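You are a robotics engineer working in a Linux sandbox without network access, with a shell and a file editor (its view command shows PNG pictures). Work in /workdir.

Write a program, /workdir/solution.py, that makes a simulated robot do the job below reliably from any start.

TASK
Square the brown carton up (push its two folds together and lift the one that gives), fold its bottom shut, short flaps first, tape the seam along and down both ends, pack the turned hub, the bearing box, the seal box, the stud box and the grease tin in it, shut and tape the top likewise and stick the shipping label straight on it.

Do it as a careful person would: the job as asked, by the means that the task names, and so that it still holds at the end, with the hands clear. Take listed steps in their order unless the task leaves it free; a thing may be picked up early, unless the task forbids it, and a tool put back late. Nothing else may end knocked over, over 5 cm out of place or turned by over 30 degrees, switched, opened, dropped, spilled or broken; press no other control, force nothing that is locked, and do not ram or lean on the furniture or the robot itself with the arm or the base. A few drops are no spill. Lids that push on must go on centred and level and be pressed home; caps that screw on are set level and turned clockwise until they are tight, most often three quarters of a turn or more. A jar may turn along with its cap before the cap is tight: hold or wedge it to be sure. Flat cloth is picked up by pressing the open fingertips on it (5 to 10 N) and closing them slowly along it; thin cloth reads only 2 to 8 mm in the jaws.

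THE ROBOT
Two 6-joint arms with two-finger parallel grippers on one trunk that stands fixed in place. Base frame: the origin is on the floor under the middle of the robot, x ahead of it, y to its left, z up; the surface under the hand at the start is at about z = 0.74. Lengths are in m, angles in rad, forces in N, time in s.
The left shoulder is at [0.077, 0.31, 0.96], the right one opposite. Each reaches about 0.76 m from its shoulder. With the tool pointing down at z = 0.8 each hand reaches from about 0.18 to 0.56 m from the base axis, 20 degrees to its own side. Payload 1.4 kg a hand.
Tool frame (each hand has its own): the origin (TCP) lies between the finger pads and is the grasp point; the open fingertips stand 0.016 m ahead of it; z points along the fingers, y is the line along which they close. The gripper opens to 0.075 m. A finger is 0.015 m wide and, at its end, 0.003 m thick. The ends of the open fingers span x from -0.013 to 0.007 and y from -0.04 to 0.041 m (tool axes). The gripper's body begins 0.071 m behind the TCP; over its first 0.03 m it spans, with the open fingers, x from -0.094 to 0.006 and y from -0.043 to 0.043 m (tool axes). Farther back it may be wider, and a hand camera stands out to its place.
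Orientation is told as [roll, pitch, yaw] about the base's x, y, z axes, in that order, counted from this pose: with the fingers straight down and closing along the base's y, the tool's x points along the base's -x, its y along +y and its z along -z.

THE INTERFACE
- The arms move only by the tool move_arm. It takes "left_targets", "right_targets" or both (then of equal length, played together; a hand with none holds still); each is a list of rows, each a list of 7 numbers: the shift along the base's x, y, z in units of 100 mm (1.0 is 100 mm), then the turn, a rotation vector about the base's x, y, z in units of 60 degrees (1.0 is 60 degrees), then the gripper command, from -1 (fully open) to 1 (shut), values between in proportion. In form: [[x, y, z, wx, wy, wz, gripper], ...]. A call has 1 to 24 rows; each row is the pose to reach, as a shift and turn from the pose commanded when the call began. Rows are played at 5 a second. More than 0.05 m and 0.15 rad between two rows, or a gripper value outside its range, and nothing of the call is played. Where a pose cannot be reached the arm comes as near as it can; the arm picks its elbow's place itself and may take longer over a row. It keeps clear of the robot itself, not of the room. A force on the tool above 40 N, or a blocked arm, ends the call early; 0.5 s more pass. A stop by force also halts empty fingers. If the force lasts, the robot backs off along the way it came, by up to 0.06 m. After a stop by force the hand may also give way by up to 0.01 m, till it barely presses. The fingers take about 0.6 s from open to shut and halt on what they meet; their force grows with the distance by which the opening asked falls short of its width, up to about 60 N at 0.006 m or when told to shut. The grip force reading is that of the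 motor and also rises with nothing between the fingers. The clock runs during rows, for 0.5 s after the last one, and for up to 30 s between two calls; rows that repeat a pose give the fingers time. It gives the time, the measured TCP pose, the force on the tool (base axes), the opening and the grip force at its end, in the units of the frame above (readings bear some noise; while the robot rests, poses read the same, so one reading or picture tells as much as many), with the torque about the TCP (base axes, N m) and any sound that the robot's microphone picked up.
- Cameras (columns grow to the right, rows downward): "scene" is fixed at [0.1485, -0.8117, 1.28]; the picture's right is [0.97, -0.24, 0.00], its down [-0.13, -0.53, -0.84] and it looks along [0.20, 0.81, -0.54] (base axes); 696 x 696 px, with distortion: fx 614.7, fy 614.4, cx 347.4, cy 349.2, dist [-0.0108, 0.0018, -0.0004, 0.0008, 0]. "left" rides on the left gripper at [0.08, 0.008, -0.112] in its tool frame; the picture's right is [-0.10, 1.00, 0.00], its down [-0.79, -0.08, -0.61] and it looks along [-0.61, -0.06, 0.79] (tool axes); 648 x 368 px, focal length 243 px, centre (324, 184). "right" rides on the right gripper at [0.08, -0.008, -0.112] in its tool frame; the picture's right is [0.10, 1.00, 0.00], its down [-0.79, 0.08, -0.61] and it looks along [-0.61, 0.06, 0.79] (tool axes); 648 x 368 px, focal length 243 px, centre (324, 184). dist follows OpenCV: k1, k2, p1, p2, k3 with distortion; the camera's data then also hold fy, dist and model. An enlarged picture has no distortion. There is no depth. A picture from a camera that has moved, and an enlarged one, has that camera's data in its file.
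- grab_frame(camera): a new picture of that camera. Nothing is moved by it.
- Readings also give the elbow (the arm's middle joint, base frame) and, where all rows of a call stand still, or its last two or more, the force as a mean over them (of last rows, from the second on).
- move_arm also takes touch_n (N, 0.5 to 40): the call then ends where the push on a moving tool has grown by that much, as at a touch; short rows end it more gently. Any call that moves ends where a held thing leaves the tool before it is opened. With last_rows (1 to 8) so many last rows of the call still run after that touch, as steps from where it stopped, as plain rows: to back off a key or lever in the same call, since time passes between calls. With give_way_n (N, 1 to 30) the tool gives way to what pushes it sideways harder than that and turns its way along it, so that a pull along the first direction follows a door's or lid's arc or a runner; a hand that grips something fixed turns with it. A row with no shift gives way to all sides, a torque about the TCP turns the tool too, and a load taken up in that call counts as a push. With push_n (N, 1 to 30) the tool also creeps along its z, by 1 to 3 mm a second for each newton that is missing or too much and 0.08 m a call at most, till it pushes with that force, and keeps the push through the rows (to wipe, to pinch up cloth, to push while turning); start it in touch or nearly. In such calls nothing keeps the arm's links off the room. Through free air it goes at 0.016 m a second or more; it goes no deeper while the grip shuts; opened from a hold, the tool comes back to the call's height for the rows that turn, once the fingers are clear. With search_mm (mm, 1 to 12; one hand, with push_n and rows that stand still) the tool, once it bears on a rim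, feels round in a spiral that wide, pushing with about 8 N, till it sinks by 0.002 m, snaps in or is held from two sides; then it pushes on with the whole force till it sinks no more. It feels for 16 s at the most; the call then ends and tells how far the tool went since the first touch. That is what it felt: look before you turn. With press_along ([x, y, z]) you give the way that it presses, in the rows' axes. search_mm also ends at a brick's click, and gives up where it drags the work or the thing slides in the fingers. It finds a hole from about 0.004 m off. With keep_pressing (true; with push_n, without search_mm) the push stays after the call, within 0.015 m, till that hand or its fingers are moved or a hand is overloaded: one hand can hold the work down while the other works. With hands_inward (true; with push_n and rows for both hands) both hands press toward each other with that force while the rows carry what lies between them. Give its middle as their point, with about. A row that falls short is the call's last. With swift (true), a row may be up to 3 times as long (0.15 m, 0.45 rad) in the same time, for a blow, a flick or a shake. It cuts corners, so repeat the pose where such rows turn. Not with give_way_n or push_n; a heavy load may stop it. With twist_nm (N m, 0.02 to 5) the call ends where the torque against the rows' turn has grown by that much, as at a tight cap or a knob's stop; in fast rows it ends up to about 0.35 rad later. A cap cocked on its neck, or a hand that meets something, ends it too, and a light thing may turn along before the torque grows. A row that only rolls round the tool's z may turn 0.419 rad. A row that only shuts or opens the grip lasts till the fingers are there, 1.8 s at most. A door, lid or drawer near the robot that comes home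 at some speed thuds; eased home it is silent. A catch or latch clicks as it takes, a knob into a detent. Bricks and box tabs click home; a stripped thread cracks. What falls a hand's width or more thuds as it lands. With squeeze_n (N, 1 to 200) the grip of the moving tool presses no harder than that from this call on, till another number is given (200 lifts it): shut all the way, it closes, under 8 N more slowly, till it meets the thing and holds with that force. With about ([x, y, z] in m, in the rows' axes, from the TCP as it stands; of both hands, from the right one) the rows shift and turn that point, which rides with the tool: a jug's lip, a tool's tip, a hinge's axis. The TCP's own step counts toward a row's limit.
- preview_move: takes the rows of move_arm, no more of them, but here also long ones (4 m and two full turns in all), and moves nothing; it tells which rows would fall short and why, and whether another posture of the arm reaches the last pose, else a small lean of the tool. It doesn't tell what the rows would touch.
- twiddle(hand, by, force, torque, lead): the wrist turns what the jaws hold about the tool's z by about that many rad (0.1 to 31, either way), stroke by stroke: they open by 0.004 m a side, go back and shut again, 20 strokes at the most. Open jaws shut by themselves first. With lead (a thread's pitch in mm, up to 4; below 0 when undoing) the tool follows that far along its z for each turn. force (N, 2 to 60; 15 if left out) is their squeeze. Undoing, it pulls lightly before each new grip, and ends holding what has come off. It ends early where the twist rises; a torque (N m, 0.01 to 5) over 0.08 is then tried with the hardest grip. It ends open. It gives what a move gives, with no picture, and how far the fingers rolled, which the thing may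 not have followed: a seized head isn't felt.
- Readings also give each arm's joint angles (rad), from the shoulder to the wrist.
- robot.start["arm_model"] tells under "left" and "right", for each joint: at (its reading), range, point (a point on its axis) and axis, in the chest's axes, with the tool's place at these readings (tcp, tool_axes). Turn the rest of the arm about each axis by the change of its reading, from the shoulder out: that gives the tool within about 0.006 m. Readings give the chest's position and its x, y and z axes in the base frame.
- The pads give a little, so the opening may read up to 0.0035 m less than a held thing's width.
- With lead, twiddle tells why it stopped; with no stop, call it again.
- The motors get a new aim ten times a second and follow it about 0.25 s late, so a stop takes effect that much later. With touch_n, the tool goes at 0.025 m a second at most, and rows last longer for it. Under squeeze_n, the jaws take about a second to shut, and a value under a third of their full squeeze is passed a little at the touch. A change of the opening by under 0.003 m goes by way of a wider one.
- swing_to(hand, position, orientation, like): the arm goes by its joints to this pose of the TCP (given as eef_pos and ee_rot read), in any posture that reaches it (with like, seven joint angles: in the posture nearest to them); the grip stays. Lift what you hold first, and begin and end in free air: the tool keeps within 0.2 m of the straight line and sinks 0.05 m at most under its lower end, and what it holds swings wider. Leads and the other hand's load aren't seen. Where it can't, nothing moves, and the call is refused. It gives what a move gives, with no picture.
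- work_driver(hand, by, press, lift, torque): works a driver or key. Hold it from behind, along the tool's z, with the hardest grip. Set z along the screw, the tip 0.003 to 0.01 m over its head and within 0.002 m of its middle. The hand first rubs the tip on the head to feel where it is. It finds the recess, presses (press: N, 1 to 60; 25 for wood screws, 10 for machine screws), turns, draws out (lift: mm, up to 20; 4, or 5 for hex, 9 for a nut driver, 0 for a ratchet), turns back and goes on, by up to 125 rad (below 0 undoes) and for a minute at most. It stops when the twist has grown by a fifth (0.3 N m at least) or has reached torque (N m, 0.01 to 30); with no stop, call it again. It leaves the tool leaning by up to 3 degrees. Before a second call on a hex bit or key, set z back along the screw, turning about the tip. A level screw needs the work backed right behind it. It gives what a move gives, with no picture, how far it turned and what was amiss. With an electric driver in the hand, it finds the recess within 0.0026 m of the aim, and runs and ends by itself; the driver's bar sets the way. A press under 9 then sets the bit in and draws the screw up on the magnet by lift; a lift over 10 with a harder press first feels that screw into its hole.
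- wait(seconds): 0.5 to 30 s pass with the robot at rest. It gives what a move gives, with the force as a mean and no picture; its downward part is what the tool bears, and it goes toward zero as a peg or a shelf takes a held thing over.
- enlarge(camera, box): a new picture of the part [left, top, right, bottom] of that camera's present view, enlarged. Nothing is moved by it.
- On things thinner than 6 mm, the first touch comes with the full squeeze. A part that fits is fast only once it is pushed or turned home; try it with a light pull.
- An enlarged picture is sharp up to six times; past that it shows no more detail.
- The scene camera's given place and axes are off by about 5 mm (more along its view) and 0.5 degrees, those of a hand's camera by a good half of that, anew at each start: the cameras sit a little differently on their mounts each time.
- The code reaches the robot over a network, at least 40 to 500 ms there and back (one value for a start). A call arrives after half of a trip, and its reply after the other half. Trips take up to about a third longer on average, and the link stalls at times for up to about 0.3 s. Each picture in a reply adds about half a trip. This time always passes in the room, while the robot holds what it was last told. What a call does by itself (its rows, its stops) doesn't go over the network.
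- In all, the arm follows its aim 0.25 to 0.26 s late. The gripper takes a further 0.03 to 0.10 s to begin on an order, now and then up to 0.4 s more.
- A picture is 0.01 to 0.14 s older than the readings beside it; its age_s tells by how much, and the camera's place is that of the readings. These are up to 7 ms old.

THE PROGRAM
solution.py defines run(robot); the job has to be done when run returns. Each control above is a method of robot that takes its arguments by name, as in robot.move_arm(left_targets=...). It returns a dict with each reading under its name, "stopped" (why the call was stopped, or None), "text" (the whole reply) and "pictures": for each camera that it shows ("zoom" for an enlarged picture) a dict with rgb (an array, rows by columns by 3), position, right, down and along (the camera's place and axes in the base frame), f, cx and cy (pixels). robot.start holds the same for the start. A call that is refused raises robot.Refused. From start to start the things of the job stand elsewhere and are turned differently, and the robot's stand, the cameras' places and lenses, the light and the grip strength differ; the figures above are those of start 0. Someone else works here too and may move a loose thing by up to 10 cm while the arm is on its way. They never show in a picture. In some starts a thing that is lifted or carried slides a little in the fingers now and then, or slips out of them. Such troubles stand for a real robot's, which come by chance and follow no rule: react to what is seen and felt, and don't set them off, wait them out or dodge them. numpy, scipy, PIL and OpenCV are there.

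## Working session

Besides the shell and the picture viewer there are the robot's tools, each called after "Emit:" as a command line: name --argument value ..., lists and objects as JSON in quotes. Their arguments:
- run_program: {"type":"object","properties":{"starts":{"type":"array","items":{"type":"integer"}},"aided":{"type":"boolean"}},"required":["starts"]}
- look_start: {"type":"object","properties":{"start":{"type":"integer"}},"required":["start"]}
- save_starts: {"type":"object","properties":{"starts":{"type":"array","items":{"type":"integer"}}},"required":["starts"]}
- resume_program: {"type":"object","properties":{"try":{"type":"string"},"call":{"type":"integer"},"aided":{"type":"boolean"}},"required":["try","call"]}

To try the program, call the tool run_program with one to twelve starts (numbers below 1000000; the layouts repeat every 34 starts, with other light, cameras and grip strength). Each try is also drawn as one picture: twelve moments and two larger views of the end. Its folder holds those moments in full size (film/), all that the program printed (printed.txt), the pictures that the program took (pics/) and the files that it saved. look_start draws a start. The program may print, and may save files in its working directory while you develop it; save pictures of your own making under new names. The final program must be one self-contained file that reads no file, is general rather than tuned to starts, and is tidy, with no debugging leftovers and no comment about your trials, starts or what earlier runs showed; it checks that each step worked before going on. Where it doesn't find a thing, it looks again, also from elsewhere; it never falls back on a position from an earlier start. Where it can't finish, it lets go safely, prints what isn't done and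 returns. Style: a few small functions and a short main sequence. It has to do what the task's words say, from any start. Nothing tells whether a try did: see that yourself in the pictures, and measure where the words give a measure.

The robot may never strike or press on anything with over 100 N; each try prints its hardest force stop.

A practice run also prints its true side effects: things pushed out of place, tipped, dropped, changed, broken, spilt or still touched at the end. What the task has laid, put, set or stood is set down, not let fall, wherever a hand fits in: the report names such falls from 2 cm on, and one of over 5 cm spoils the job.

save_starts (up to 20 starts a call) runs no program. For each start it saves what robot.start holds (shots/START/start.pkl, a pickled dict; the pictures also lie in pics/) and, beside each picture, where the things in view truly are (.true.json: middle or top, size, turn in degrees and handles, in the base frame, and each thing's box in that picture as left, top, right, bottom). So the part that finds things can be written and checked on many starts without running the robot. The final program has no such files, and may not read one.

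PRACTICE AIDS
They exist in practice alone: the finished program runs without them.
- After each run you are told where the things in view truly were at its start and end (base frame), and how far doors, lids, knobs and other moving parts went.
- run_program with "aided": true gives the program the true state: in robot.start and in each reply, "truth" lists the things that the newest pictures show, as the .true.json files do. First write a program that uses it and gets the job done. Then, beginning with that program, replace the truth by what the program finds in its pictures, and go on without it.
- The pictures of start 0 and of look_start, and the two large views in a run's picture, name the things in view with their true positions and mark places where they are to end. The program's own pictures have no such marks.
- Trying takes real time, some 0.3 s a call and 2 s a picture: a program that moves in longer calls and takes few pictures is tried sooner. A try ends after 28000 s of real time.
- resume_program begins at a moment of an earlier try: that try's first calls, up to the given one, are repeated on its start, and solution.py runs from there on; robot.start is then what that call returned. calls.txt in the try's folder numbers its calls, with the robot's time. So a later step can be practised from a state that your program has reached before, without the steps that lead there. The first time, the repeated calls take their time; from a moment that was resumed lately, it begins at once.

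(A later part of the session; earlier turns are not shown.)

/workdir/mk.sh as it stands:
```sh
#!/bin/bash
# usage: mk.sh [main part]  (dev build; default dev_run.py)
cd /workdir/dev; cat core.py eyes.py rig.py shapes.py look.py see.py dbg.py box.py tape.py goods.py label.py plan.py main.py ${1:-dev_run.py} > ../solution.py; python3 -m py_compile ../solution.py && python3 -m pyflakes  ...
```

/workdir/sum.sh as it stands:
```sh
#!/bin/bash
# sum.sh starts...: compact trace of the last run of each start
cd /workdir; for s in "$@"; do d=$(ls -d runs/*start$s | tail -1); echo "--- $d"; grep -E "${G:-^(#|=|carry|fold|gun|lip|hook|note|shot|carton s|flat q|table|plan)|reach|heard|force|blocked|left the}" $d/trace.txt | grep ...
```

```bash
cd /workdir && grep -n -B6 -A12 "left the" runs/062_start102/trace.txt | cut -c1-150 | head -26; grep -n -B2 -A3 "left the" runs/062_start102/calls.txt | cut -c1-200 | head
```

```text
1260-R t1406 at 301,-759,767 e -2,-2,-1 d 0,0,0 F -1,-3,10 w74.6 c21/2 
1261-R t1407 at 301,-759,767 e -2,-2,-1 d 0,0,0 F -2,0,6 w74.6 c20/2 
1262-R t1408 at 302,-758,767 e -1,-2,-1 d 0,0,0 F -2,0,5 w74.6 c19/2 
1263-R t1410 at 304,-758,768 e 1,-1,0 d 0,0,0 F -2,2,5 w21.9 c20/2 
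1264-R t1411 at 495,-714,828 e 5,8,-10 d 0,-1,1 F -2,3,0 w19.7 c24/4 
1265-gun in hand q0.16 [-1.129 -3.515 -4.499] [-0.289  2.921 -0.013] err [13. 18. 57.]
1266:R t1412 at 497,-717,835 e -89,-150,-3 d -1,-1,21 F 0,3,0 w0.0 c227/22 stopped in row 1 (right hand): the held thing left the tool; the commanded 
1267-R t1413 at 497,-716,833 e 0,0,0 d 0,0,0 F 1,-1,-1 w0.0 c20/4 
1268:note move the tape gun stopped in row 1 (right hand): the held thing left the tool; the commanded pose is now the measured one
1269-L t1415 at 341,357,1125 e -3,-2,-2 d 0,1,0 F -2,-1,-2 w74.7 c3/7 
1270-R t1418 at 301,-757,916 e 1,1,-3 d 0,0,0 F -1,5,-1 w0.0 c20/4 
1271-carton q 0.75
1272-## 998 0.430,-0.176,-51 w90 [83 90 85 90] err 3,-2,-0 
1273-R t1421 at 304,-755,848 e 1,2,0 d 0,0,0 F 1,-2,0 w75.0 c21/4 
1274-find [ 0.347 -0.735 22.553] score 0.60 q 0.44
1275-# red tape 0.347,-0.735,23 err 15,2,2
1276-R t1422 at 311,-768,799 e -1,0,1 d 0,0,0 F -1,2,0 w75.0 c18/3 
1277-R t1423 at 312,-768,799 e 0,0,1 d 0,0,0 F -2,3,0 w75.0 c18/3 
1278-R t1424 at 309,-768,775 e -3,-1,7 d 0,0,0 F 1,-3,1 w75.0 c18/3 
1279-R t1425 at 310,-769,773 e -2,-2,5 d 0,0,0 F 0,-2,3 w75.0 c18/3 
1280-R t1426 at 311,-769,768 e -1,-1,0 d 0,0,0 F -4,2,5 w75.0 c16/3 
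```

```bash
cd /workdir && ./mk.sh && rm -rf old/dev_2140 && cp -r dev old/dev_2140
```

```text
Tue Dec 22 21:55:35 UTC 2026
```

Emit:
run_program --starts '[138,139,140,144,146,148,157,158,160,164]' --aided true

```text
start 138: the program ran to its end; ended at 301 s after 186 calls; force stops 0; side effects: none; picture: runs/063_start138/film.png
truly, at the start (base frame, m): brown carton middle [0.491, -0.215, 0.742], turned -77.0 degrees; turned hub middle [0.625, 0.142, 0.755], turned -119.0 degrees; brown carton inside top [0.452, -0.224, 0.818], turned -77.0 degrees; bearing box middle [0.466, -0.032, 0.75], turned 54.0 degrees; seal box middle [0.521, 0.149, 0.751], turned -75.0 degrees; stud box middle [0.546, 0.028, 0.754], turned 88.0 degrees; grease tin middle [0.431, 0.195, 0.753], turned 161.0 degrees; shipping label middle [0.627, 0.012, 0.815], turned -91.0 degrees; brown carton left bottom flap middle [0.406, -0.204, 0.748], turned to 0.0 degrees (shut 90.0, open 0.0); brown carton front bottom flap middle [0.409, -0.234, 0.742], turned to 0.0 degrees (shut 90.0, open 0.0); brown carton left wall middle [0.484, -0.186, 0.748], turned to 2.0 degrees (shut 90.0, open 0.0); brown carton back bottom flap middle [0.443, -0.38, 0.751], turned to 0.0 degrees (shut 90.0, open 0.0); brown carton right bottom flap middle [0.454, -0.409, 0.744], turned to -0.0 degrees (shut 90.0, open 0.0); brown carton back wall middle [0.525, -0.361, 0.751], turned to 178.0 degrees (shut 90.0, open 0.0); brown carton left top flap middle [0.562, -0.168, 0.748], turned to 0.0 degrees (shut 90.0, open 0.0); brown carton right wall middle [0.531, -0.391, 0.744], turned to 2.0 degrees (shut 90.0, open 0.0)
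truly, at the end (base frame, m): brown carton middle [0.548, -0.223, 0.742], turned -106.0 degrees; turned hub middle [0.625, 0.142, 0.755], turned -119.0 degrees; bearing box middle [0.421, 0.1, 0.75], turned 89.0 degrees; seal box middle [0.521, 0.149, 0.751], turned -75.0 degrees; stud box middle [0.428, 0.297, 0.754], turned -180.0 degrees; grease tin middle [0.431, 0.195, 0.753], turned 161.0 degrees; shipping label middle [0.632, 0.016, 0.815], turned -104.0 degrees; brown carton right wall middle [0.512, -0.345, 0.815], turned to 74.4 degrees (shut 90.0, open 0.0); brown carton right bottom flap middle [0.436, -0.323, 0.815], turned to -0.0 degrees (shut 90.0, open 0.0); brown carton left wall middle [0.572, -0.14, 0.816], turned to 74.4 degrees (shut 90.0, open 0.0); brown carton right top flap middle [0.589, -0.367, 0.815], turned to -0.0 degrees (shut 90.0, open 0.0); brown carton back wall middle [0.536, -0.261, 0.89], turned to 105.6 degrees (shut 90.0, open 0.0); brown carton left bottom flap middle [0.495, -0.117, 0.817], turned to -0.4 degrees (shut 90.0, open 0.0); brown carton left top flap middle [0.648, -0.162, 0.816], turned to 0.0 degrees (shut 90.0, open 0.0); brown carton back bottom flap middle [0.456, -0.238, 0.89], turned to 0.0 degrees (shut 90.0, open 0.0); brown carton back top flap middle [0.617, -0.285, 0.89], turned to 0.0 degrees (shut 90.0, open 0.0)
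truly, parts that move: brown carton left bottom flap turns from 90 (shut) to 0 (open) degrees: 0 at the start, -0.4 to 0.2 on the way, -0.4 at the end; brown carton front bottom flap turns from 90 (shut) to 0 (open) degrees: 0 at the start, -0.1 to 0.1 on the way, -0 at the end; brown carton left wall turns from 90 (shut) to 0 (open) degrees: 2 at the start, 2 to 74.4 on the way, 74.4 at the end; brown carton back bottom flap turns from 90 (shut) to 0 (open) degrees: 0 at the start, 0 to 0 on the way, 0 at the end; brown carton right bottom flap turns from 90 (shut) to 0 (open) degrees: -0 at the start, -0 to -0 on the way, -0 at the end; brown carton back wall turns from 90 (shut) to 0 (open) degrees: 178 at the start, 45 to 178 on the way, 105.6 at the end; brown carton left top flap turns from 90 (shut) to 0 (open) degrees: 0 at the start, 0 to 0 on the way, 0 at the end; brown carton right wall turns from 90 (shut) to 0 (open) degrees: 2 at the start, 2 to 135 on the way, 74.4 at the end
FAIL stand Stuck('could not turn the carton over')

start 139: the program ran to its end; ended at 701 s after 489 calls; force stops 0; side effects: kit gun is still touched; picture: runs/063_start139/film.png
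truly, at the start (base frame, m): brown carton middle [0.506, -0.262, 0.742], turned -104.0 degrees; turned hub middle [0.505, 0.071, 0.755], turned -165.0 degrees; brown carton inside top [0.467, -0.252, 0.818], turned -104.0 degrees; bearing box middle [0.443, 0.238, 0.75], turned 143.0 degrees; seal box middle [0.614, 0.171, 0.751], turned -49.0 degrees; stud box middle [0.546, -0.056, 0.754], turned 19.0 degrees; grease tin middle [0.408, -0.012, 0.753], turned -64.0 degrees; shipping label middle [0.658, 0.012, 0.815], turned -79.0 degrees; brown carton left bottom flap middle [0.435, -0.214, 0.748], turned to 0.0 degrees (shut 90.0, open 0.0); brown carton front bottom flap middle [0.424, -0.242, 0.742], turned to 0.0 degrees (shut 90.0, open 0.0); brown carton back bottom flap middle [0.389, -0.388, 0.751], turned to 0.0 degrees (shut 90.0, open 0.0); brown carton left wall middle [0.513, -0.232, 0.748], turned to 2.0 degrees (shut 90.0, open 0.0); brown carton right bottom flap middle [0.386, -0.418, 0.744], turned to -0.0 degrees (shut 90.0, open 0.0); brown carton back wall middle [0.471, -0.407, 0.751], turned to 178.0 degrees (shut 90.0, open 0.0); brown carton right wall middle [0.464, -0.437, 0.744], turned to 2.0 degrees (shut 90.0, open 0.0); brown carton left top flap middle [0.59, -0.251, 0.748], turned to 0.0 degrees (shut 90.0, open 0.0)
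truly, at the end (base frame, m): brown carton middle [0.412, -0.222, 0.861], turned -42.0 degrees; turned hub middle [0.445, 0.124, 0.755], turned 142.0 degrees; brown carton inside top [0.464, -0.165, 0.901], turned -42.0 degrees; bearing box middle [0.443, 0.238, 0.75], turned 143.0 degrees; stud box middle [0.542, 0.27, 0.754], turned 2.0 degrees; grease tin middle [0.372, 0.174, 0.753], turned -60.0 degrees; shipping label middle [0.658, 0.012, 0.815], turned -79.0 degrees; red tape gun middle [0.617, -0.314, 1.087], turned 69.0 degrees; brown carton left bottom flap middle [0.415, -0.122, 0.903], turned to 90.5 degrees (shut 90.0, open 0.0); brown carton left wall middle [0.388, -0.095, 0.861], turned to 87.5 degrees (shut 90.0, open 0.0); brown carton front bottom flap middle [0.438, -0.194, 0.907], turned to 90.3 degrees (shut 90.0, open 0.0); brown carton back bottom flap middle [0.495, -0.141, 0.907], turned to 90.3 degrees (shut 90.0, open 0.0); brown carton back wall middle [0.521, -0.113, 0.861], turned to 92.5 degrees (shut 90.0, open 0.0); brown carton right bottom flap middle [0.518, -0.213, 0.903], turned to 90.0 degrees (shut 90.0, open 0.0); brown carton left top flap middle [0.388, -0.095, 0.782], turned to 0.0 degrees (shut 90.0, open 0.0); brown carton front top flap middle [0.412, -0.222, 0.778], turned to -0.6 degrees (shut 90.0, open 0.0)
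truly, parts that move: brown carton left bottom flap turns from 90 (shut) to 0 (open) degrees: 0 at the start, 0 to 151.3 on the way, 90.5 at the end; brown carton front bottom flap turns from 90 (shut) to 0 (open) degrees: 0 at the start, -0.1 to 90.3 on the way, 90.3 at the end; brown carton back bottom flap turns from 90 (shut) to 0 (open) degrees: 0 at the start, 0 to 90.3 on the way, 90.3 at the end; brown carton left wall turns from 90 (shut) to 0 (open) degrees: 2 at the start, 2 to 135 on the way, 87.5 at the end; brown carton right bottom flap turns from 90 (shut) to 0 (open) degrees: -0 at the start, -0 to 147.7 on the way, 90 at the end; brown carton back wall turns from 90 (shut) to 0 (open) degrees: 178 at the start, 45 to 178 on the way, 92.5 at the end; brown carton right wall turns from 90 (shut) to 0 (open) degrees: 2 at the start, 2 to 135 on the way, 87.5 at the end; brown carton left top flap turns from 90 (shut) to 0 (open) degrees: 0 at the start, 0 to 0 on the way, 0 at the end
FAIL tape Stuck('could not tape the seam')

start 140: the program ran to its end; ended at 446 s after 285 calls; force stops 0; side effects: kit label is still touched; picture: runs/063_start140/film.png
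truly, at the start (base frame, m): brown carton middle [0.474, -0.267, 0.742], turned -86.0 degrees; turned hub middle [0.462, 0.017, 0.755], turned -90.0 degrees; brown carton inside top [0.434, -0.27, 0.818], turned -86.0 degrees; bearing box middle [0.426, -0.063, 0.75], turned 42.0 degrees; seal box middle [0.343, 0.053, 0.751], turned -98.0 degrees; stud box middle [0.619, -0.265, 0.754], turned -87.0 degrees; grease tin middle [0.55, 0.071, 0.753], turned -83.0 degrees; shipping label middle [0.541, -0.052, 0.815], turned -90.0 degrees; brown carton front bottom flap middle [0.39, -0.274, 0.742], turned to 0.0 degrees (shut 90.0, open 0.0); brown carton back bottom flap middle [0.401, -0.423, 0.751], turned to 0.0 degrees (shut 90.0, open 0.0); brown carton left bottom flap middle [0.392, -0.243, 0.748], turned to 0.0 degrees (shut 90.0, open 0.0); brown carton right bottom flap middle [0.408, -0.453, 0.744], turned to -0.0 degrees (shut 90.0, open 0.0); brown carton back wall middle [0.485, -0.417, 0.751], turned to 178.0 degrees (shut 90.0, open 0.0); brown carton left wall middle [0.472, -0.237, 0.748], turned to 2.0 degrees (shut 90.0, open 0.0); brown carton right wall middle [0.487, -0.447, 0.744], turned to 2.0 degrees (shut 90.0, open 0.0); brown carton left top flap middle [0.551, -0.231, 0.748], turned to 0.0 degrees (shut 90.0, open 0.0)
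truly, at the end (base frame, m): brown carton middle [0.452, -0.279, 0.742], turned -111.0 degrees; turned hub middle [0.342, 0.122, 0.755], turned -42.0 degrees; bearing box middle [0.448, 0.196, 0.75], turned 179.0 degrees; seal box middle [0.352, 0.198, 0.751], turned -91.0 degrees; stud box middle [0.55, 0.196, 0.754], turned 180.0 degrees; shipping label middle [0.545, -0.052, 0.826], turned -90.0 degrees; brown carton left wall middle [0.481, -0.203, 0.815], turned to 70.1 degrees (shut 90.0, open 0.0); brown carton right wall middle [0.404, -0.402, 0.814], turned to 70.1 degrees (shut 90.0, open 0.0); brown carton left bottom flap middle [0.407, -0.174, 0.815], turned to 0.0 degrees (shut 90.0, open 0.0); brown carton right top flap middle [0.479, -0.431, 0.813], turned to -0.0 degrees (shut 90.0, open 0.0); brown carton right bottom flap middle [0.33, -0.373, 0.813], turned to 0.0 degrees (shut 90.0, open 0.0); brown carton back wall middle [0.434, -0.327, 0.887], turned to 109.9 degrees (shut 90.0, open 0.0); brown carton left top flap middle [0.556, -0.232, 0.815], turned to 0.0 degrees (shut 90.0, open 0.0); label feeder middle [0.575, -0.052, 0.777], turned -90.0 degrees; brown carton back top flap middle [0.512, -0.357, 0.887], turned to 0.0 degrees (shut 90.0, open 0.0); brown carton back bottom flap middle [0.355, -0.296, 0.887], turned to 0.0 degrees (shut 90.0, open 0.0)
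truly, parts that move: brown carton front bottom flap turns from 90 (shut) to 0 (open) degrees: 0 at the start, -0.1 to 0.2 on the way, -0 at the end; brown carton back bottom flap turns from 90 (shut) to 0 (open) degrees: 0 at the start, 0 to 0 on the way, 0 at the end; brown carton left bottom flap turns from 90 (shut) to 0 (open) degrees: 0 at the start, 0 to 0.3 on the way, 0 at the end; brown carton right bottom flap turns from 90 (shut) to 0 (open) degrees: -0 at the start, -0 to -0 on the way, 0 at the end; brown carton back wall turns from 90 (shut) to 0 (open) degrees: 178 at the start, 45 to 178 on the way, 109.9 at the end; brown carton left wall turns from 90 (shut) to 0 (open) degrees: 2 at the start, 2 to 70.1 on the way, 70.1 at the end; brown carton right wall turns from 90 (shut) to 0 (open) degrees: 2 at the start, 2 to 135 on the way, 70.1 at the end; brown carton left top flap turns from 90 (shut) to 0 (open) degrees: 0 at the start, 0 to 0 on the way, 0 at the end
FAIL stand Stuck('could not turn the carton over')

start 144: the program ran to its end; ended at 1474 s after 1097 calls; force stops 0; side effects: none; picture: runs/063_start144/film.png
truly, at the start (base frame, m): brown carton middle [0.517, -0.201, 0.742], turned -115.0 degrees; turned hub middle [0.406, -0.018, 0.755], turned 75.0 degrees; brown carton inside top [0.481, -0.185, 0.818], turned -115.0 degrees; bearing box middle [0.495, 0.118, 0.75], turned -169.0 degrees; seal box middle [0.595, 0.198, 0.751], turned 178.0 degrees; stud box middle [0.39, 0.242, 0.754], turned -1.0 degrees; grease tin middle [0.508, 0.02, 0.753], turned -170.0 degrees; shipping label middle [0.608, 0.015, 0.815], turned -68.0 degrees; brown carton front bottom flap middle [0.44, -0.166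, 0.742], turned to 0.0 degrees (shut 90.0, open 0.0); brown carton left bottom flap middle [0.457, -0.141, 0.748], turned to 0.0 degrees (shut 90.0, open 0.0); brown carton back bottom flap middle [0.378, -0.303, 0.751], turned to 0.0 degrees (shut 90.0, open 0.0); brown carton right bottom flap middle [0.369, -0.332, 0.744], turned to -0.0 degrees (shut 90.0, open 0.0); brown carton left wall middle [0.529, -0.174, 0.748], turned to 2.0 degrees (shut 90.0, open 0.0); brown carton back wall middle [0.454, -0.338, 0.751], turned to 178.0 degrees (shut 90.0, open 0.0); brown carton right wall middle [0.442, -0.365, 0.744], turned to 2.0 degrees (shut 90.0, open 0.0); brown carton left top flap middle [0.602, -0.207, 0.748], turned to 0.0 degrees (shut 90.0, open 0.0)
truly, at the end (base frame, m): brown carton middle [0.526, -0.104, 0.787], turned -41.0 degrees; shipping label middle [0.503, -0.136, 0.835], turned -135.0 degrees; brown carton back top flap middle [0.454, -0.194, 0.833], turned to 90.0 degrees (shut 90.0, open 0.0); brown carton back wall middle [0.429, -0.223, 0.787], turned to 91.4 degrees (shut 90.0, open 0.0); brown carton right top flap middle [0.529, -0.209, 0.829], turned to 90.0 degrees (shut 90.0, open 0.0); brown carton left top flap middle [0.426, -0.118, 0.829], turned to 90.0 degrees (shut 90.0, open 0.0); brown carton front top flap middle [0.501, -0.133, 0.833], turned to 90.3 degrees (shut 90.0, open 0.0); brown carton right wall middle [0.558, -0.233, 0.787], turned to 88.6 degrees (shut 90.0, open 0.0); brown carton left wall middle [0.396, -0.094, 0.787], turned to 88.6 degrees (shut 90.0, open 0.0); red tape gun middle [0.539, -0.606, 0.769], turned -1.0 degrees
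truly, parts that move: brown carton front bottom flap turns from 90 (shut) to 0 (open) degrees: 0 at the start, -0.4 to 90.3 on the way, 90 at the end; brown carton left bottom flap turns from 90 (shut) to 0 (open) degrees: 0 at the start, 0 to 151.9 on the way, 89.7 at the end; brown carton back bottom flap turns from 90 (shut) to 0 (open) degrees: 0 at the start, 0 to 90.3 on the way, 90 at the end; brown carton right bottom flap turns from 90 (shut) to 0 (open) degrees: -0 at the start, -0 to 147.3 on the way, 89.7 at the end; brown carton left wall turns from 90 (shut) to 0 (open) degrees: 2 at the start, 2 to 92.4 on the way, 88.6 at the end; brown carton back wall turns from 90 (shut) to 0 (open) degrees: 178 at the start, 45 to 178 on the way, 91.4 at the end; brown carton right wall turns from 90 (shut) to 0 (open) degrees: 2 at the start, 2 to 135 on the way, 88.6 at the end; brown carton left top flap turns from 90 (shut) to 0 (open) degrees: 0 at the start, -79.7 to 141.2 on the way, 90 at the end

start 146: the program ran to its end; ended at 270 s after 193 calls; force stops 0; side effects: none; picture: runs/063_start146/film.png
truly, at the start (base frame, m): brown carton middle [0.52, -0.295, 0.742], turned -108.0 degrees; turned hub middle [0.431, -0.128, 0.755], turned 46.0 degrees; brown carton inside top [0.483, -0.283, 0.818], turned -108.0 degrees; bearing box middle [0.511, -0.004, 0.75], turned 3.0 degrees; seal box middle [0.642, 0.101, 0.751], turned 90.0 degrees; stud box middle [0.462, 0.141, 0.754], turned -56.0 degrees; grease tin middle [0.408, 0.018, 0.753], turned -117.0 degrees; shipping label middle [0.643, -0.04, 0.815], turned -99.0 degrees; brown carton back bottom flap middle [0.394, -0.412, 0.751], turned to 0.0 degrees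 (shut 90.0, open 0.0); brown carton front bottom flap middle [0.44, -0.269, 0.742], turned to 0.0 degrees (shut 90.0, open 0.0); brown carton right bottom flap middle [0.388, -0.441, 0.744], turned to -0.0 degrees (shut 90.0, open 0.0); brown carton left bottom flap middle [0.454, -0.242, 0.748], turned to 0.0 degrees (shut 90.0, open 0.0); brown carton back wall middle [0.473, -0.438, 0.751], turned to 178.0 degrees (shut 90.0, open 0.0); brown carton right wall middle [0.464, -0.466, 0.744], turned to 2.0 degrees (shut 90.0, open 0.0); brown carton left wall middle [0.53, -0.267, 0.748], turned to 2.0 degrees (shut 90.0, open 0.0); brown carton back top flap middle [0.553, -0.464, 0.751], turned to 0.0 degrees (shut 90.0, open 0.0)
truly, at the end (base frame, m): brown carton middle [0.52, -0.295, 0.742], turned -108.0 degrees; turned hub middle [0.524, 0.196, 0.755], turned 138.0 degrees; brown carton inside top [0.483, -0.283, 0.818], turned -108.0 degrees; bearing box middle [0.451, 0.165, 0.75], turned 4.0 degrees; seal box middle [0.427, 0.088, 0.751], turned 90.0 degrees; stud box middle [0.62, 0.193, 0.754], turned -3.0 degrees; grease tin middle [0.376, 0.222, 0.753], turned -114.0 degrees; shipping label middle [0.643, -0.04, 0.815], turned -99.0 degrees; brown carton back bottom flap middle [0.394, -0.412, 0.751], turned to 0.0 degrees (shut 90.0, open 0.0); brown carton right bottom flap middle [0.388, -0.441, 0.744], turned to -0.0 degrees (shut 90.0, open 0.0); label feeder middle [0.675, -0.045, 0.777], turned -99.0 degrees; brown carton back wall middle [0.473, -0.438, 0.751], turned to 178.0 degrees (shut 90.0, open 0.0); brown carton front bottom flap middle [0.44, -0.269, 0.742], turned to 0.0 degrees (shut 90.0, open 0.0); brown carton left bottom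 flap middle [0.454, -0.242, 0.748], turned to 0.0 degrees (shut 90.0, open 0.0); brown carton right wall middle [0.464, -0.466, 0.744], turned to 2.0 degrees (shut 90.0, open 0.0); brown carton left wall middle [0.53, -0.267, 0.748], turned to 2.0 degrees (shut 90.0, open 0.0)
truly, parts that move: brown carton back bottom flap turns from 90 (shut) to 0 (open) degrees: 0 at the start, 0 to 0 on the way, 0 at the end; brown carton front bottom flap turns from 90 (shut) to 0 (open) degrees: 0 at the start, 0 to 0 on the way, 0 at the end; brown carton right bottom flap turns from 90 (shut) to 0 (open) degrees: -0 at the start, -0 to -0 on the way, -0 at the end; brown carton left bottom flap turns from 90 (shut) to 0 (open) degrees: 0 at the start, 0 to 0 on the way, 0 at the end; brown carton back wall turns from 90 (shut) to 0 (open) degrees: 178 at the start, 178 to 178 on the way, 178 at the end; brown carton right wall turns from 90 (shut) to 0 (open) degrees: 2 at the start, 2 to 2 on the way, 2 at the end; brown carton left wall turns from 90 (shut) to 0 (open) degrees: 2 at the start, 2 to 2 on the way, 2 at the end; brown carton back top flap turns from 90 (shut) to 0 (open) degrees: 0 at the start, 0 to 0 on the way, 0 at the end
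FAIL room Stuck('could not move the seal box aside')

start 148: the program ran to its end; ended at 172 s after 128 calls; force stops 1, the hardest at 40 N; side effects: none; picture: runs/063_start148/film.png
truly, at the start (base frame, m): turned hub middle [0.307, -0.131, 0.755], turned -141.0 degrees; brown carton inside top [0.387, -0.292, 0.818], turned -79.0 degrees; bearing box middle [0.398, -0.075, 0.75], turned 68.0 degrees; seal box middle [0.445, 0.143, 0.751], turned -122.0 degrees; stud box middle [0.485, 0.016, 0.754], turned -58.0 degrees; grease tin middle [0.347, 0.207, 0.753], turned -39.0 degrees; shipping label middle [0.599, -0.008, 0.815], turned -81.0 degrees; brown carton left bottom flap middle [0.341, -0.27, 0.748], turned to 0.0 degrees (shut 90.0, open 0.0); brown carton front bottom flap middle [0.343, -0.301, 0.742], turned to 0.0 degrees (shut 90.0, open 0.0); brown carton left wall middle [0.42, -0.255, 0.748], turned to 2.0 degrees (shut 90.0, open 0.0); brown carton left top flap middle [0.498, -0.239, 0.748], turned to 0.0 degrees (shut 90.0, open 0.0); brown carton front top flap middle [0.508, -0.268, 0.742], turned to 0.0 degrees (shut 90.0, open 0.0); brown carton back bottom flap middle [0.372, -0.448, 0.751], turned to 0.0 degrees (shut 90.0, open 0.0); brown carton back wall middle [0.455, -0.431, 0.751], turned to 178.0 degrees (shut 90.0, open 0.0); brown carton right bottom flap middle [0.382, -0.476, 0.744], turned to -0.0 degrees (shut 90.0, open 0.0); brown carton right wall middle [0.461, -0.461, 0.744], turned to 2.0 degrees (shut 90.0, open 0.0)
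truly, at the end (base frame, m): brown carton middle [0.425, -0.284, 0.742], turned -79.0 degrees; turned hub middle [0.313, -0.145, 0.755], turned -147.0 degrees; brown carton inside top [0.387, -0.292, 0.818], turned -79.0 degrees; bearing box middle [0.398, -0.075, 0.75], turned 68.0 degrees; seal box middle [0.445, 0.143, 0.751], turned -122.0 degrees; stud box middle [0.485, 0.016, 0.754], turned -58.0 degrees; grease tin middle [0.347, 0.207, 0.753], turned -39.0 degrees; shipping label middle [0.599, -0.008, 0.815], turned -81.0 degrees; brown carton left bottom flap middle [0.341, -0.27, 0.748], turned to 0.0 degrees (shut 90.0, open 0.0); brown carton left wall middle [0.42, -0.255, 0.748], turned to 2.0 degrees (shut 90.0, open 0.0); brown carton front bottom flap middle [0.343, -0.301, 0.742], turned to 0.0 degrees (shut 90.0, open 0.0); brown carton left top flap middle [0.498, -0.239, 0.748], turned to 0.0 degrees (shut 90.0, open 0.0); brown carton front top flap middle [0.508, -0.268, 0.742], turned to 0.0 degrees (shut 90.0, open 0.0); brown carton back bottom flap middle [0.372, -0.448, 0.751], turned to 0.0 degrees (shut 90.0, open 0.0); brown carton back wall middle [0.455, -0.431, 0.751], turned to 178.0 degrees (shut 90.0, open 0.0); brown carton right bottom flap middle [0.382, -0.476, 0.744], turned to -0.0 degrees (shut 90.0, open 0.0)
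truly, parts that move: brown carton left bottom flap turns from 90 (shut) to 0 (open) degrees: 0 at the start, 0 to 0 on the way, 0 at the end; brown carton front bottom flap turns from 90 (shut) to 0 (open) degrees: 0 at the start, 0 to 0 on the way, 0 at the end; brown carton left wall turns from 90 (shut) to 0 (open) degrees: 2 at the start, 2 to 2 on the way, 2 at the end; brown carton left top flap turns from 90 (shut) to 0 (open) degrees: 0 at the start, 0 to 0 on the way, 0 at the end; brown carton front top flap turns from 90 (shut) to 0 (open) degrees: 0 at the start, 0 to 0 on the way, 0 at the end; brown carton back bottom flap turns from 90 (shut) to 0 (open) degrees: 0 at the start, 0 to 0 on the way, 0 at the end; brown carton back wall turns from 90 (shut) to 0 (open) degrees: 178 at the start, 178 to 178 on the way, 178 at the end; brown carton right bottom flap turns from 90 (shut) to 0 (open) degrees: -0 at the start, -0 to -0 on the way, -0 at the end
FAIL room Stuck('could not move the turned hub aside')

start 157: the program ran to its end; ended at 485 s after 340 calls; force stops 0; side effects: none; picture: runs/063_start157/film.png
truly, at the start (base frame, m): brown carton middle [0.407, -0.202, 0.742], turned -76.0 degrees; turned hub middle [0.374, -0.011, 0.755], turned -5.0 degrees; brown carton inside top [0.369, -0.211, 0.818], turned -76.0 degrees; bearing box middle [0.269, -0.052, 0.75], turned 72.0 degrees; seal box middle [0.356, 0.095, 0.751], turned 14.0 degrees; stud box middle [0.496, 0.227, 0.754], turned 43.0 degrees; grease tin middle [0.358, 0.172, 0.753], turned -173.0 degrees; shipping label middle [0.471, 0.008, 0.815], turned -88.0 degrees; brown carton front bottom flap middle [0.326, -0.222, 0.742], turned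 to 0.0 degrees (shut 90.0, open 0.0); brown carton left bottom flap middle [0.323, -0.192, 0.748], turned to 0.0 degrees (shut 90.0, open 0.0); brown carton left wall middle [0.4, -0.173, 0.748], turned to 2.0 degrees (shut 90.0, open 0.0); brown carton back bottom flap middle [0.361, -0.368, 0.751], turned to 0.0 degrees (shut 90.0, open 0.0); brown carton back wall middle [0.443, -0.348, 0.751], turned to 178.0 degrees (shut 90.0, open 0.0); brown carton front top flap middle [0.489, -0.182, 0.742], turned to 0.0 degrees (shut 90.0, open 0.0); brown carton left top flap middle [0.478, -0.154, 0.748], turned to 0.0 degrees (shut 90.0, open 0.0); brown carton back top flap middle [0.524, -0.328, 0.751], turned to 0.0 degrees (shut 90.0, open 0.0)
truly, at the end (base frame, m): brown carton middle [0.41, -0.242, 0.861], turned -40.0 degrees; turned hub middle [0.275, 0.194, 0.755], turned 164.0 degrees; brown carton inside top [0.46, -0.184, 0.901], turned -40.0 degrees; bearing box middle [0.346, 0.269, 0.75], turned 180.0 degrees; seal box middle [0.356, 0.095, 0.751], turned 14.0 degrees; stud box middle [0.496, 0.227, 0.754], turned 43.0 degrees; grease tin middle [0.358, 0.172, 0.753], turned -173.0 degrees; shipping label middle [0.471, 0.008, 0.815], turned -88.0 degrees; brown carton back bottom flap middle [0.514, -0.129, 0.945], turned to 0.0 degrees (shut 90.0, open 0.0); brown carton front bottom flap middle [0.41, -0.242, 0.945], turned to 0.0 degrees (shut 90.0, open 0.0); brown carton back wall middle [0.514, -0.129, 0.861], turned to 92.6 degrees (shut 90.0, open 0.0); brown carton left bottom flap middle [0.409, -0.143, 0.903], turned to 90.9 degrees (shut 90.0, open 0.0); brown carton right bottom flap middle [0.516, -0.229, 0.904], turned to 88.4 degrees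 (shut 90.0, open 0.0); brown carton left wall middle [0.38, -0.117, 0.861], turned to 87.4 degrees (shut 90.0, open 0.0); brown carton right wall middle [0.544, -0.254, 0.861], turned to 87.4 degrees (shut 90.0, open 0.0); label feeder middle [0.503, 0.009, 0.777], turned -88.0 degrees
truly, parts that move: brown carton front bottom flap turns from 90 (shut) to 0 (open) degrees: 0 at the start, -0.1 to 0.5 on the way, 0 at the end; brown carton left bottom flap turns from 90 (shut) to 0 (open) degrees: 0 at the start, -0.4 to 152.4 on the way, 90.9 at the end; brown carton left wall turns from 90 (shut) to 0 (open) degrees: 2 at the start, 2 to 94.4 on the way, 87.4 at the end; brown carton back bottom flap turns from 90 (shut) to 0 (open) degrees: 0 at the start, 0 to 0 on the way, 0 at the end; brown carton back wall turns from 90 (shut) to 0 (open) degrees: 178 at the start, 45 to 178 on the way, 92.6 at the end; brown carton front top flap turns from 90 (shut) to 0 (open) degrees: 0 at the start, 0 to 0.3 on the way, 0.3 at the end; brown carton left top flap turns from 90 (shut) to 0 (open) degrees: 0 at the start, 0 to 0 on the way, 0 at the end; brown carton back top flap turns from 90 (shut) to 0 (open) degrees: 0 at the start, 0 to 0.6 on the way, 0.6 at the end
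FAIL long Stuck('could not fold the long flaps')

start 158: the program ran to its end; ended at 416 s after 316 calls; force stops 0; side effects: none; picture: runs/063_start158/film.png
truly, at the start (base frame, m): brown carton middle [0.48, -0.3, 0.742], turned -101.0 degrees; turned hub middle [0.488, 0.021, 0.755], turned 80.0 degrees; brown carton inside top [0.441, -0.292, 0.818], turned -101.0 degrees; bearing box middle [0.382, -0.009, 0.75], turned 71.0 degrees; seal box middle [0.405, 0.1, 0.751], turned -3.0 degrees; stud box middle [0.429, -0.116, 0.754], turned -43.0 degrees; grease tin middle [0.621, 0.025, 0.753], turned 108.0 degrees; shipping label middle [0.612, -0.092, 0.815], turned -88.0 degrees; brown carton left bottom flap middle [0.407, -0.255, 0.748], turned to 0.0 degrees (shut 90.0, open 0.0); brown carton front bottom flap middle [0.398, -0.284, 0.742], turned to 0.0 degrees (shut 90.0, open 0.0); brown carton back bottom flap middle [0.369, -0.431, 0.751], turned to 0.0 degrees (shut 90.0, open 0.0); brown carton left wall middle [0.486, -0.27, 0.748], turned to 2.0 degrees (shut 90.0, open 0.0); brown carton right bottom flap middle [0.367, -0.461, 0.744], turned to -0.0 degrees (shut 90.0, open 0.0); brown carton back wall middle [0.451, -0.447, 0.751], turned to 178.0 degrees (shut 90.0, open 0.0); brown carton right wall middle [0.445, -0.477, 0.744], turned to 2.0 degrees (shut 90.0, open 0.0); brown carton left top flap middle [0.564, -0.286, 0.748], turned to 0.0 degrees (shut 90.0, open 0.0)
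truly, at the end (base frame, m): turned hub middle [0.565, 0.154, 0.755], turned -133.0 degrees; brown carton inside top [0.394, 0.071, 0.837], turned -116.0 degrees; bearing box middle [0.371, 0.195, 0.75], turned 0.0 degrees; stud box middle [0.479, 0.195, 0.754], turned -2.0 degrees; grease tin middle [0.651, 0.074, 0.753], turned 110.0 degrees; shipping label middle [0.624, 0.013, 0.815], turned -171.0 degrees; brown carton left bottom flap middle [0.378, 0.129, 0.803], turned to -0.7 degrees (shut 90.0, open 0.0); brown carton left wall middle [0.45, 0.094, 0.805], turned to 25.6 degrees (shut 90.0, open 0.0); brown carton left top flap middle [0.522, 0.059, 0.803], turned to 4.5 degrees (shut 90.0, open 0.0); brown carton back bottom flap middle [0.298, -0.029, 0.804], turned to -0.9 degrees (shut 90.0, open 0.0); red tape gun middle [0.425, -0.674, 0.769], turned 14.0 degrees; brown carton back wall middle [0.374, -0.065, 0.805], turned to 154.4 degrees (shut 90.0, open 0.0); brown carton front top flap middle [0.513, 0.03, 0.762], turned to -2.9 degrees (shut 90.0, open 0.0); brown carton back top flap middle [0.448, -0.102, 0.812], turned to -8.5 degrees (shut 90.0, open 0.0); brown carton right bottom flap middle [0.289, -0.058, 0.761], turned to 0.2 degrees (shut 90.0, open 0.0)
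truly, parts that move: brown carton left bottom flap turns from 90 (shut) to 0 (open) degrees: 0 at the start, -0.7 to 0.5 on the way, -0.7 at the end; brown carton front bottom flap turns from 90 (shut) to 0 (open) degrees: 0 at the start, -6.3 to 1.5 on the way, 0.8 at the end; brown carton back bottom flap turns from 90 (shut) to 0 (open) degrees: 0 at the start, -1 to 0 on the way, -0.9 at the end; brown carton left wall turns from 90 (shut) to 0 (open) degrees: 2 at the start, 2 to 122.9 on the way, 25.6 at the end; brown carton right bottom flap turns from 90 (shut) to 0 (open) degrees: -0 at the start, -0 to 0.2 on the way, 0.2 at the end; brown carton back wall turns from 90 (shut) to 0 (open) degrees: 178 at the start, 45 to 178 on the way, 154.4 at the end; brown carton right wall turns from 90 (shut) to 0 (open) degrees: 2 at the start, 2 to 135 on the way, 25.6 at the end; brown carton left top flap turns from 90 (shut) to 0 (open) degrees: 0 at the start, 0 to 21.1 on the way, 4.5 at the end
FAIL stand Stuck('the carton is not to be seen')

start 160: the program ran to its end; ended at 334 s after 208 calls; force stops 0; side effects: none; picture: runs/063_start160/film.png
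truly, at the start (base frame, m): brown carton middle [0.454, -0.247, 0.742], turned -83.0 degrees; turned hub middle [0.556, 0.134, 0.755], turned 178.0 degrees; brown carton inside top [0.415, -0.252, 0.818], turned -83.0 degrees; bearing box middle [0.408, -0.052, 0.75], turned 77.0 degrees; seal box middle [0.382, 0.078, 0.751], turned -90.0 degrees; stud box middle [0.5, 0.004, 0.754], turned 82.0 degrees; grease tin middle [0.465, 0.123, 0.753], turned -36.0 degrees; shipping label middle [0.588, -0.038, 0.815], turned -87.0 degrees; brown carton left bottom flap middle [0.371, -0.227, 0.748], turned to 0.0 degrees (shut 90.0, open 0.0); brown carton front bottom flap middle [0.371, -0.257, 0.742], turned to 0.0 degrees (shut 90.0, open 0.0); brown carton left wall middle [0.45, -0.217, 0.748], turned to 2.0 degrees (shut 90.0, open 0.0); brown carton back bottom flap middle [0.39, -0.406, 0.751], turned to 0.0 degrees (shut 90.0, open 0.0); brown carton left top flap middle [0.53, -0.207, 0.748], turned to 0.0 degrees (shut 90.0, open 0.0); brown carton front top flap middle [0.537, -0.237, 0.742], turned to 0.0 degrees (shut 90.0, open 0.0); brown carton back wall middle [0.473, -0.396, 0.751], turned to 178.0 degrees (shut 90.0, open 0.0); brown carton right bottom flap middle [0.397, -0.436, 0.744], turned to -0.0 degrees (shut 90.0, open 0.0)
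truly, at the end (base frame, m): brown carton middle [0.488, -0.297, 0.742], turned -111.0 degrees; turned hub middle [0.556, 0.134, 0.755], turned 178.0 degrees; bearing box middle [0.374, 0.199, 0.75], turned 0.0 degrees; seal box middle [0.382, 0.078, 0.751], turned -90.0 degrees; stud box middle [0.451, 0.273, 0.754], turned -180.0 degrees; grease tin middle [0.465, 0.123, 0.753], turned -36.0 degrees; shipping label middle [0.595, -0.042, 0.815], turned -86.0 degrees; brown carton left wall middle [0.52, -0.214, 0.817], turned to 76.0 degrees (shut 90.0, open 0.0); brown carton left bottom flap middle [0.445, -0.185, 0.817], turned to -0.0 degrees (shut 90.0, open 0.0); brown carton left top flap middle [0.594, -0.242, 0.817], turned to 0.0 degrees (shut 90.0, open 0.0); label feeder middle [0.628, -0.04, 0.777], turned -86.0 degrees; brown carton back wall middle [0.475, -0.33, 0.891], turned to 104.0 degrees (shut 90.0, open 0.0); brown carton back bottom flap middle [0.397, -0.3, 0.891], turned to 0.0 degrees (shut 90.0, open 0.0); brown carton back top flap middle [0.554, -0.36, 0.891], turned to 0.0 degrees (shut 90.0, open 0.0); brown carton right bottom flap middle [0.369, -0.385, 0.816], turned to -0.0 degrees (shut 90.0, open 0.0); brown carton right wall middle [0.444, -0.413, 0.816], turned to 76.0 degrees (shut 90.0, open 0.0)
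truly, parts that move: brown carton left bottom flap turns from 90 (shut) to 0 (open) degrees: 0 at the start, 0 to 0.4 on the way, -0 at the end; brown carton front bottom flap turns from 90 (shut) to 0 (open) degrees: 0 at the start, -0.1 to 0 on the way, -0 at the end; brown carton left wall turns from 90 (shut) to 0 (open) degrees: 2 at the start, 2 to 76.1 on the way, 76 at the end; brown carton back bottom flap turns from 90 (shut) to 0 (open) degrees: 0 at the start, 0 to 0 on the way, 0 at the end; brown carton left top flap turns from 90 (shut) to 0 (open) degrees: 0 at the start, 0 to 0 on the way, 0 at the end; brown carton front top flap turns from 90 (shut) to 0 (open) degrees: 0 at the start, 0 to 0 on the way, 0 at the end; brown carton back wall turns from 90 (shut) to 0 (open) degrees: 178 at the start, 45 to 178 on the way, 104 at the end; brown carton right bottom flap turns from 90 (shut) to 0 (open) degrees: -0 at the start, -0 to -0 on the way, -0 at the end
FAIL stand Stuck('could not turn the carton over')

start 164: the program ran to its end; ended at 186 s after 139 calls; force stops 0; side effects: none; picture: runs/063_start164/film.png
truly, at the start (base frame, m): brown carton middle [0.5, -0.175, 0.742], turned -90.0 degrees; turned hub middle [0.536, 0.127, 0.755], turned 151.0 degrees; brown carton inside top [0.46, -0.175, 0.818], turned -90.0 degrees; bearing box middle [0.668, -0.048, 0.75], turned 24.0 degrees; seal box middle [0.427, 0.252, 0.751], turned -83.0 degrees; stud box middle [0.533, 0.028, 0.754], turned -86.0 degrees; grease tin middle [0.391, 0.077, 0.753], turned 5.0 degrees; shipping label middle [0.618, 0.06, 0.815], turned -90.0 degrees; brown carton left bottom flap middle [0.42, -0.145, 0.748], turned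 to 0.0 degrees (shut 90.0, open 0.0); brown carton front bottom flap middle [0.416, -0.175, 0.742], turned to 0.0 degrees (shut 90.0, open 0.0); brown carton back bottom flap middle [0.416, -0.325, 0.751], turned to 0.0 degrees (shut 90.0, open 0.0); brown carton left wall middle [0.5, -0.145, 0.748], turned to 2.0 degrees (shut 90.0, open 0.0); brown carton right bottom flap middle [0.42, -0.355, 0.744], turned to -0.0 degrees (shut 90.0, open 0.0); brown carton back wall middle [0.5, -0.325, 0.751], turned to 178.0 degrees (shut 90.0, open 0.0); brown carton right wall middle [0.5, -0.355, 0.744], turned to 2.0 degrees (shut 90.0, open 0.0); brown carton left top flap middle [0.58, -0.145, 0.748], turned to 0.0 degrees (shut 90.0, open 0.0)
truly, at the end (base frame, m): brown carton middle [0.5, -0.175, 0.742], turned -90.0 degrees; turned hub middle [0.536, 0.127, 0.755], turned 151.0 degrees; brown carton inside top [0.46, -0.175, 0.818], turned -90.0 degrees; bearing box middle [0.666, -0.045, 0.75], turned 21.0 degrees; seal box middle [0.427, 0.252, 0.751], turned -83.0 degrees; stud box middle [0.373, 0.171, 0.754], turned -178.0 degrees; grease tin middle [0.391, 0.077, 0.753], turned 5.0 degrees; shipping label middle [0.618, 0.06, 0.815], turned -90.0 degrees; brown carton left top flap middle [0.58, -0.145, 0.748], turned to 0.0 degrees (shut 90.0, open 0.0); brown carton front top flap middle [0.584, -0.175, 0.742], turned to 0.0 degrees (shut 90.0, open 0.0); label feeder middle [0.651, 0.06, 0.777], turned -90.0 degrees; brown carton left wall middle [0.5, -0.145, 0.748], turned to 2.0 degrees (shut 90.0, open 0.0); carton leaflet middle [0.839, -0.25, 0.873], turned -90.0 degrees; brown carton left bottom flap middle [0.42, -0.145, 0.748], turned to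 0.0 degrees (shut 90.0, open 0.0); brown carton back top flap middle [0.584, -0.325, 0.751], turned to 0.0 degrees (shut 90.0, open 0.0); brown carton front bottom flap middle [0.416, -0.175, 0.742], turned to 0.0 degrees (shut 90.0, open 0.0)
truly, parts that move: brown carton left bottom flap turns from 90 (shut) to 0 (open) degrees: 0 at the start, 0 to 0 on the way, 0 at the end; brown carton front bottom flap turns from 90 (shut) to 0 (open) degrees: 0 at the start, 0 to 0 on the way, 0 at the end; brown carton back bottom flap turns from 90 (shut) to 0 (open) degrees: 0 at the start, 0 to 0 on the way, 0 at the end; brown carton left wall turns from 90 (shut) to 0 (open) degrees: 2 at the start, 2 to 2 on the way, 2 at the end; brown carton right bottom flap turns from 90 (shut) to 0 (open) degrees: -0 at the start, -0 to -0 on the way, -0 at the end; brown carton back wall turns from 90 (shut) to 0 (open) degrees: 178 at the start, 178 to 178 on the way, 178 at the end; brown carton right wall turns from 90 (shut) to 0 (open) degrees: 2 at the start, 2 to 2 on the way, 2 at the end; brown carton left top flap turns from 90 (shut) to 0 (open) degrees: 0 at the start, 0 to 0 on the way, 0 at the end
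FAIL room Stuck('could not move the bearing box aside')
```

```bash
cd /workdir; G='^(=|note|plan|move|carry|gun tow|gun rest)|leant|left the|reach|blocked|force' V='^note [0-9]+ [0-9]+ r|^note tape \[|^===== (room|square)' W=150 P=0 T=12 ./sum.sh 138 140 160 158
```

```text
--- runs/063_start138
plan 0.52,-0.21,-100 e-0.06 | 0.50,-0.17,-75 e-0.02 | 0.47,-0.20,-42 e-0.01 |
move left bearing box 20 0.1
move slide left stud box [0.548 0.081 0.74 ] 25.0 0.07
move left stud box 52 0.07
===== stand t=249.50 cpu 40 22:01:22
carry [(0, 75, 105), (74.53510674656299, 50, -45)] -0.14
note turn the carton over the left hand is held up
carry [(0, 75, 105), (74.55342804144227, 50, -45)] -0.15
note turn the carton over the left hand is held up
carry [(0, 75, 105), (74.5137924961067, 50, -45)] -0.13
note turn the carton over the left hand is held up
note FAIL stand Stuck('could not turn the carton over') [('roll_over', 1394), ('until', 1221)]
--- runs/063_start140
carry [(0, 75, 105), (71.85257633362751, 50, -90)] -0.15
L t415 at 493,-176,882 e -4,-3,69 d -7,-10,-1 F -5,3,6 w60.3 c73/14  the left wrist leant on something, up to 28 N:
L t416 at 492,-175,888 e 0,0,0 d 0,0,0 F 2,-1,-1 w60.3 c12/3  the left wrist leant on something, up to 23 N:
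note turn the carton over the left wrist leant on something, up to 28 N
carry [(0, 55, 120), (71.94674407634636, 50, -90)] -0.08
L t429 at 496,-170,868 e -2,-1,54 d -4,-6,0 F 0,1,0 w60.3 c59/8 stopped in row 6 (left hand): the arm was blocked (forearm on something outside); the 
L t429 at 496,-170,868 e 0,0,0 d 0,0,0 F 0,1,0 w60.3 c6/2 stopped in row 6 (left hand): the arm was blocked (forearm on something outside); the comman
note turn the carton over stopped in row 6 (left hand): the arm was blocked (forearm on something outside); the commanded pose is now the measured one
carry [(0, 55, 120), (72.01321637369718, 50, -90)] -0.09
L t440 at 501,-166,834 e 3,0,20 d 0,1,0 F -1,1,0 w60.3 c26/1 stopped in row 5 (left hand): the arm was blocked (forearm on something outside); the com
note turn the carton over stopped in row 5 (left hand): the arm was blocked (forearm on something outside); the commanded pose is now the measured one
note FAIL stand Stuck('could not turn the carton over') [('roll_over', 1394), ('until', 1221)]
--- runs/063_start160
carry [(0, 75, 105), (57.08456769573846, 60, -45)] -0.13
L t307 at 541,-182,868 e 6,-2,53 d -1,-1,0 F 0,0,0 w59.7 c46/3 stopped in row 4 (left hand): the arm was blocked (hand on something outside); the comm
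note turn the carton over stopped in row 4 (left hand): the arm was blocked (hand on something outside); the commanded pose is now the measured one
carry [(0, 75, 105), (57.05606165199853, 60, -45)] -0.12
L t318 at 536,-182,873 e 1,-3,58 d -5,-8,0 F -6,4,4 w59.7 c50/4  the left wrist leant on something, up to 23 N:
L t319 at 535,-182,879 e 0,0,0 d 0,0,0 F 3,-1,-1 w59.7 c5/3  the left wrist leant on something, up to 25 N:
note turn the carton over the left wrist leant on something, up to 23 N
carry [(0, 75, 105), (57.04293759545442, 60, -45)] -0.13
L t328 at 533,-180,866 e -2,-1,51 d -5,-7,0 F -4,4,4 w59.7 c42/4  the left wrist leant on something, up to 20 N:
L t329 at 533,-178,865 e 0,0,0 d 0,0,0 F -3,2,3 w59.7 c9/4  the left wrist leant on something, up to 17 N:
note turn the carton over the left wrist leant on something, up to 20 N
note FAIL stand Stuck('could not turn the carton over') [('roll_over', 1394), ('until', 1221)]
--- runs/063_start158
L t264 at 329,-192,760 e 0,2,0 d 0,0,0 F 1,-1,0 w0.0 c10/3  left row 1 (row 1: the arm can't take that pose from this posture; short by 0.004 m a
R t264 at 474,-435,761 e 1,1,1 d 0,0,0 F -2,0,0 w39.9 c11/2  left row 1 (row 1: the arm can't take that pose from this posture; short by 0.004 m a
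note square the carton up left hand out of reach, approached as far as the arm can
L t268 at 304,-187,825 e 0,3,-36 d 1,1,0 F 0,1,0 w0.0 c36/1  left row 8 (row 8: the arm would meet the other arm; short by 0.017 m and 0.0 rad)
L t274 at 322,-191,810 e -8,3,10 d 0,0,0 F -1,0,2 w0.0 c18/2  left row 2 (row 2: the arm can't take that pose from this posture; short by 0.01 m an
L t281 at 349,-189,757 e -10,-1,1 d 0,0,0 F -1,1,0 w0.0 c18/3  left row 4 (row 4: the arm is stretched; short by 0.009 m and 0.0 rad)
R t281 at 477,-432,751 e 1,2,0 d 0,0,0 F 0,-1,0 w39.9 c8/2  left row 4 (row 4: the arm is stretched; short by 0.009 m and 0.0 rad)
note square the carton up left hand out of reach, approached as far as the arm can
L t284 at 325,-187,852 e 1,2,-10 d 0,0,0 F 0,1,0 w0.0 c11/2  left row 9 (row 9: the arm can't take that pose from this posture; short by 0.008 m a
===== stand t=337.80 cpu 30 22:02:24
carry [(0, 65, 60), (85.69489433304233, 50, -45)] 0.15
note FAIL stand Stuck('the carton is not to be seen') [('roll_over', 1394), ('until', 1215), ('<lambda>', 1394), ('carry', 1371), ('arrive', 1190), ('
```

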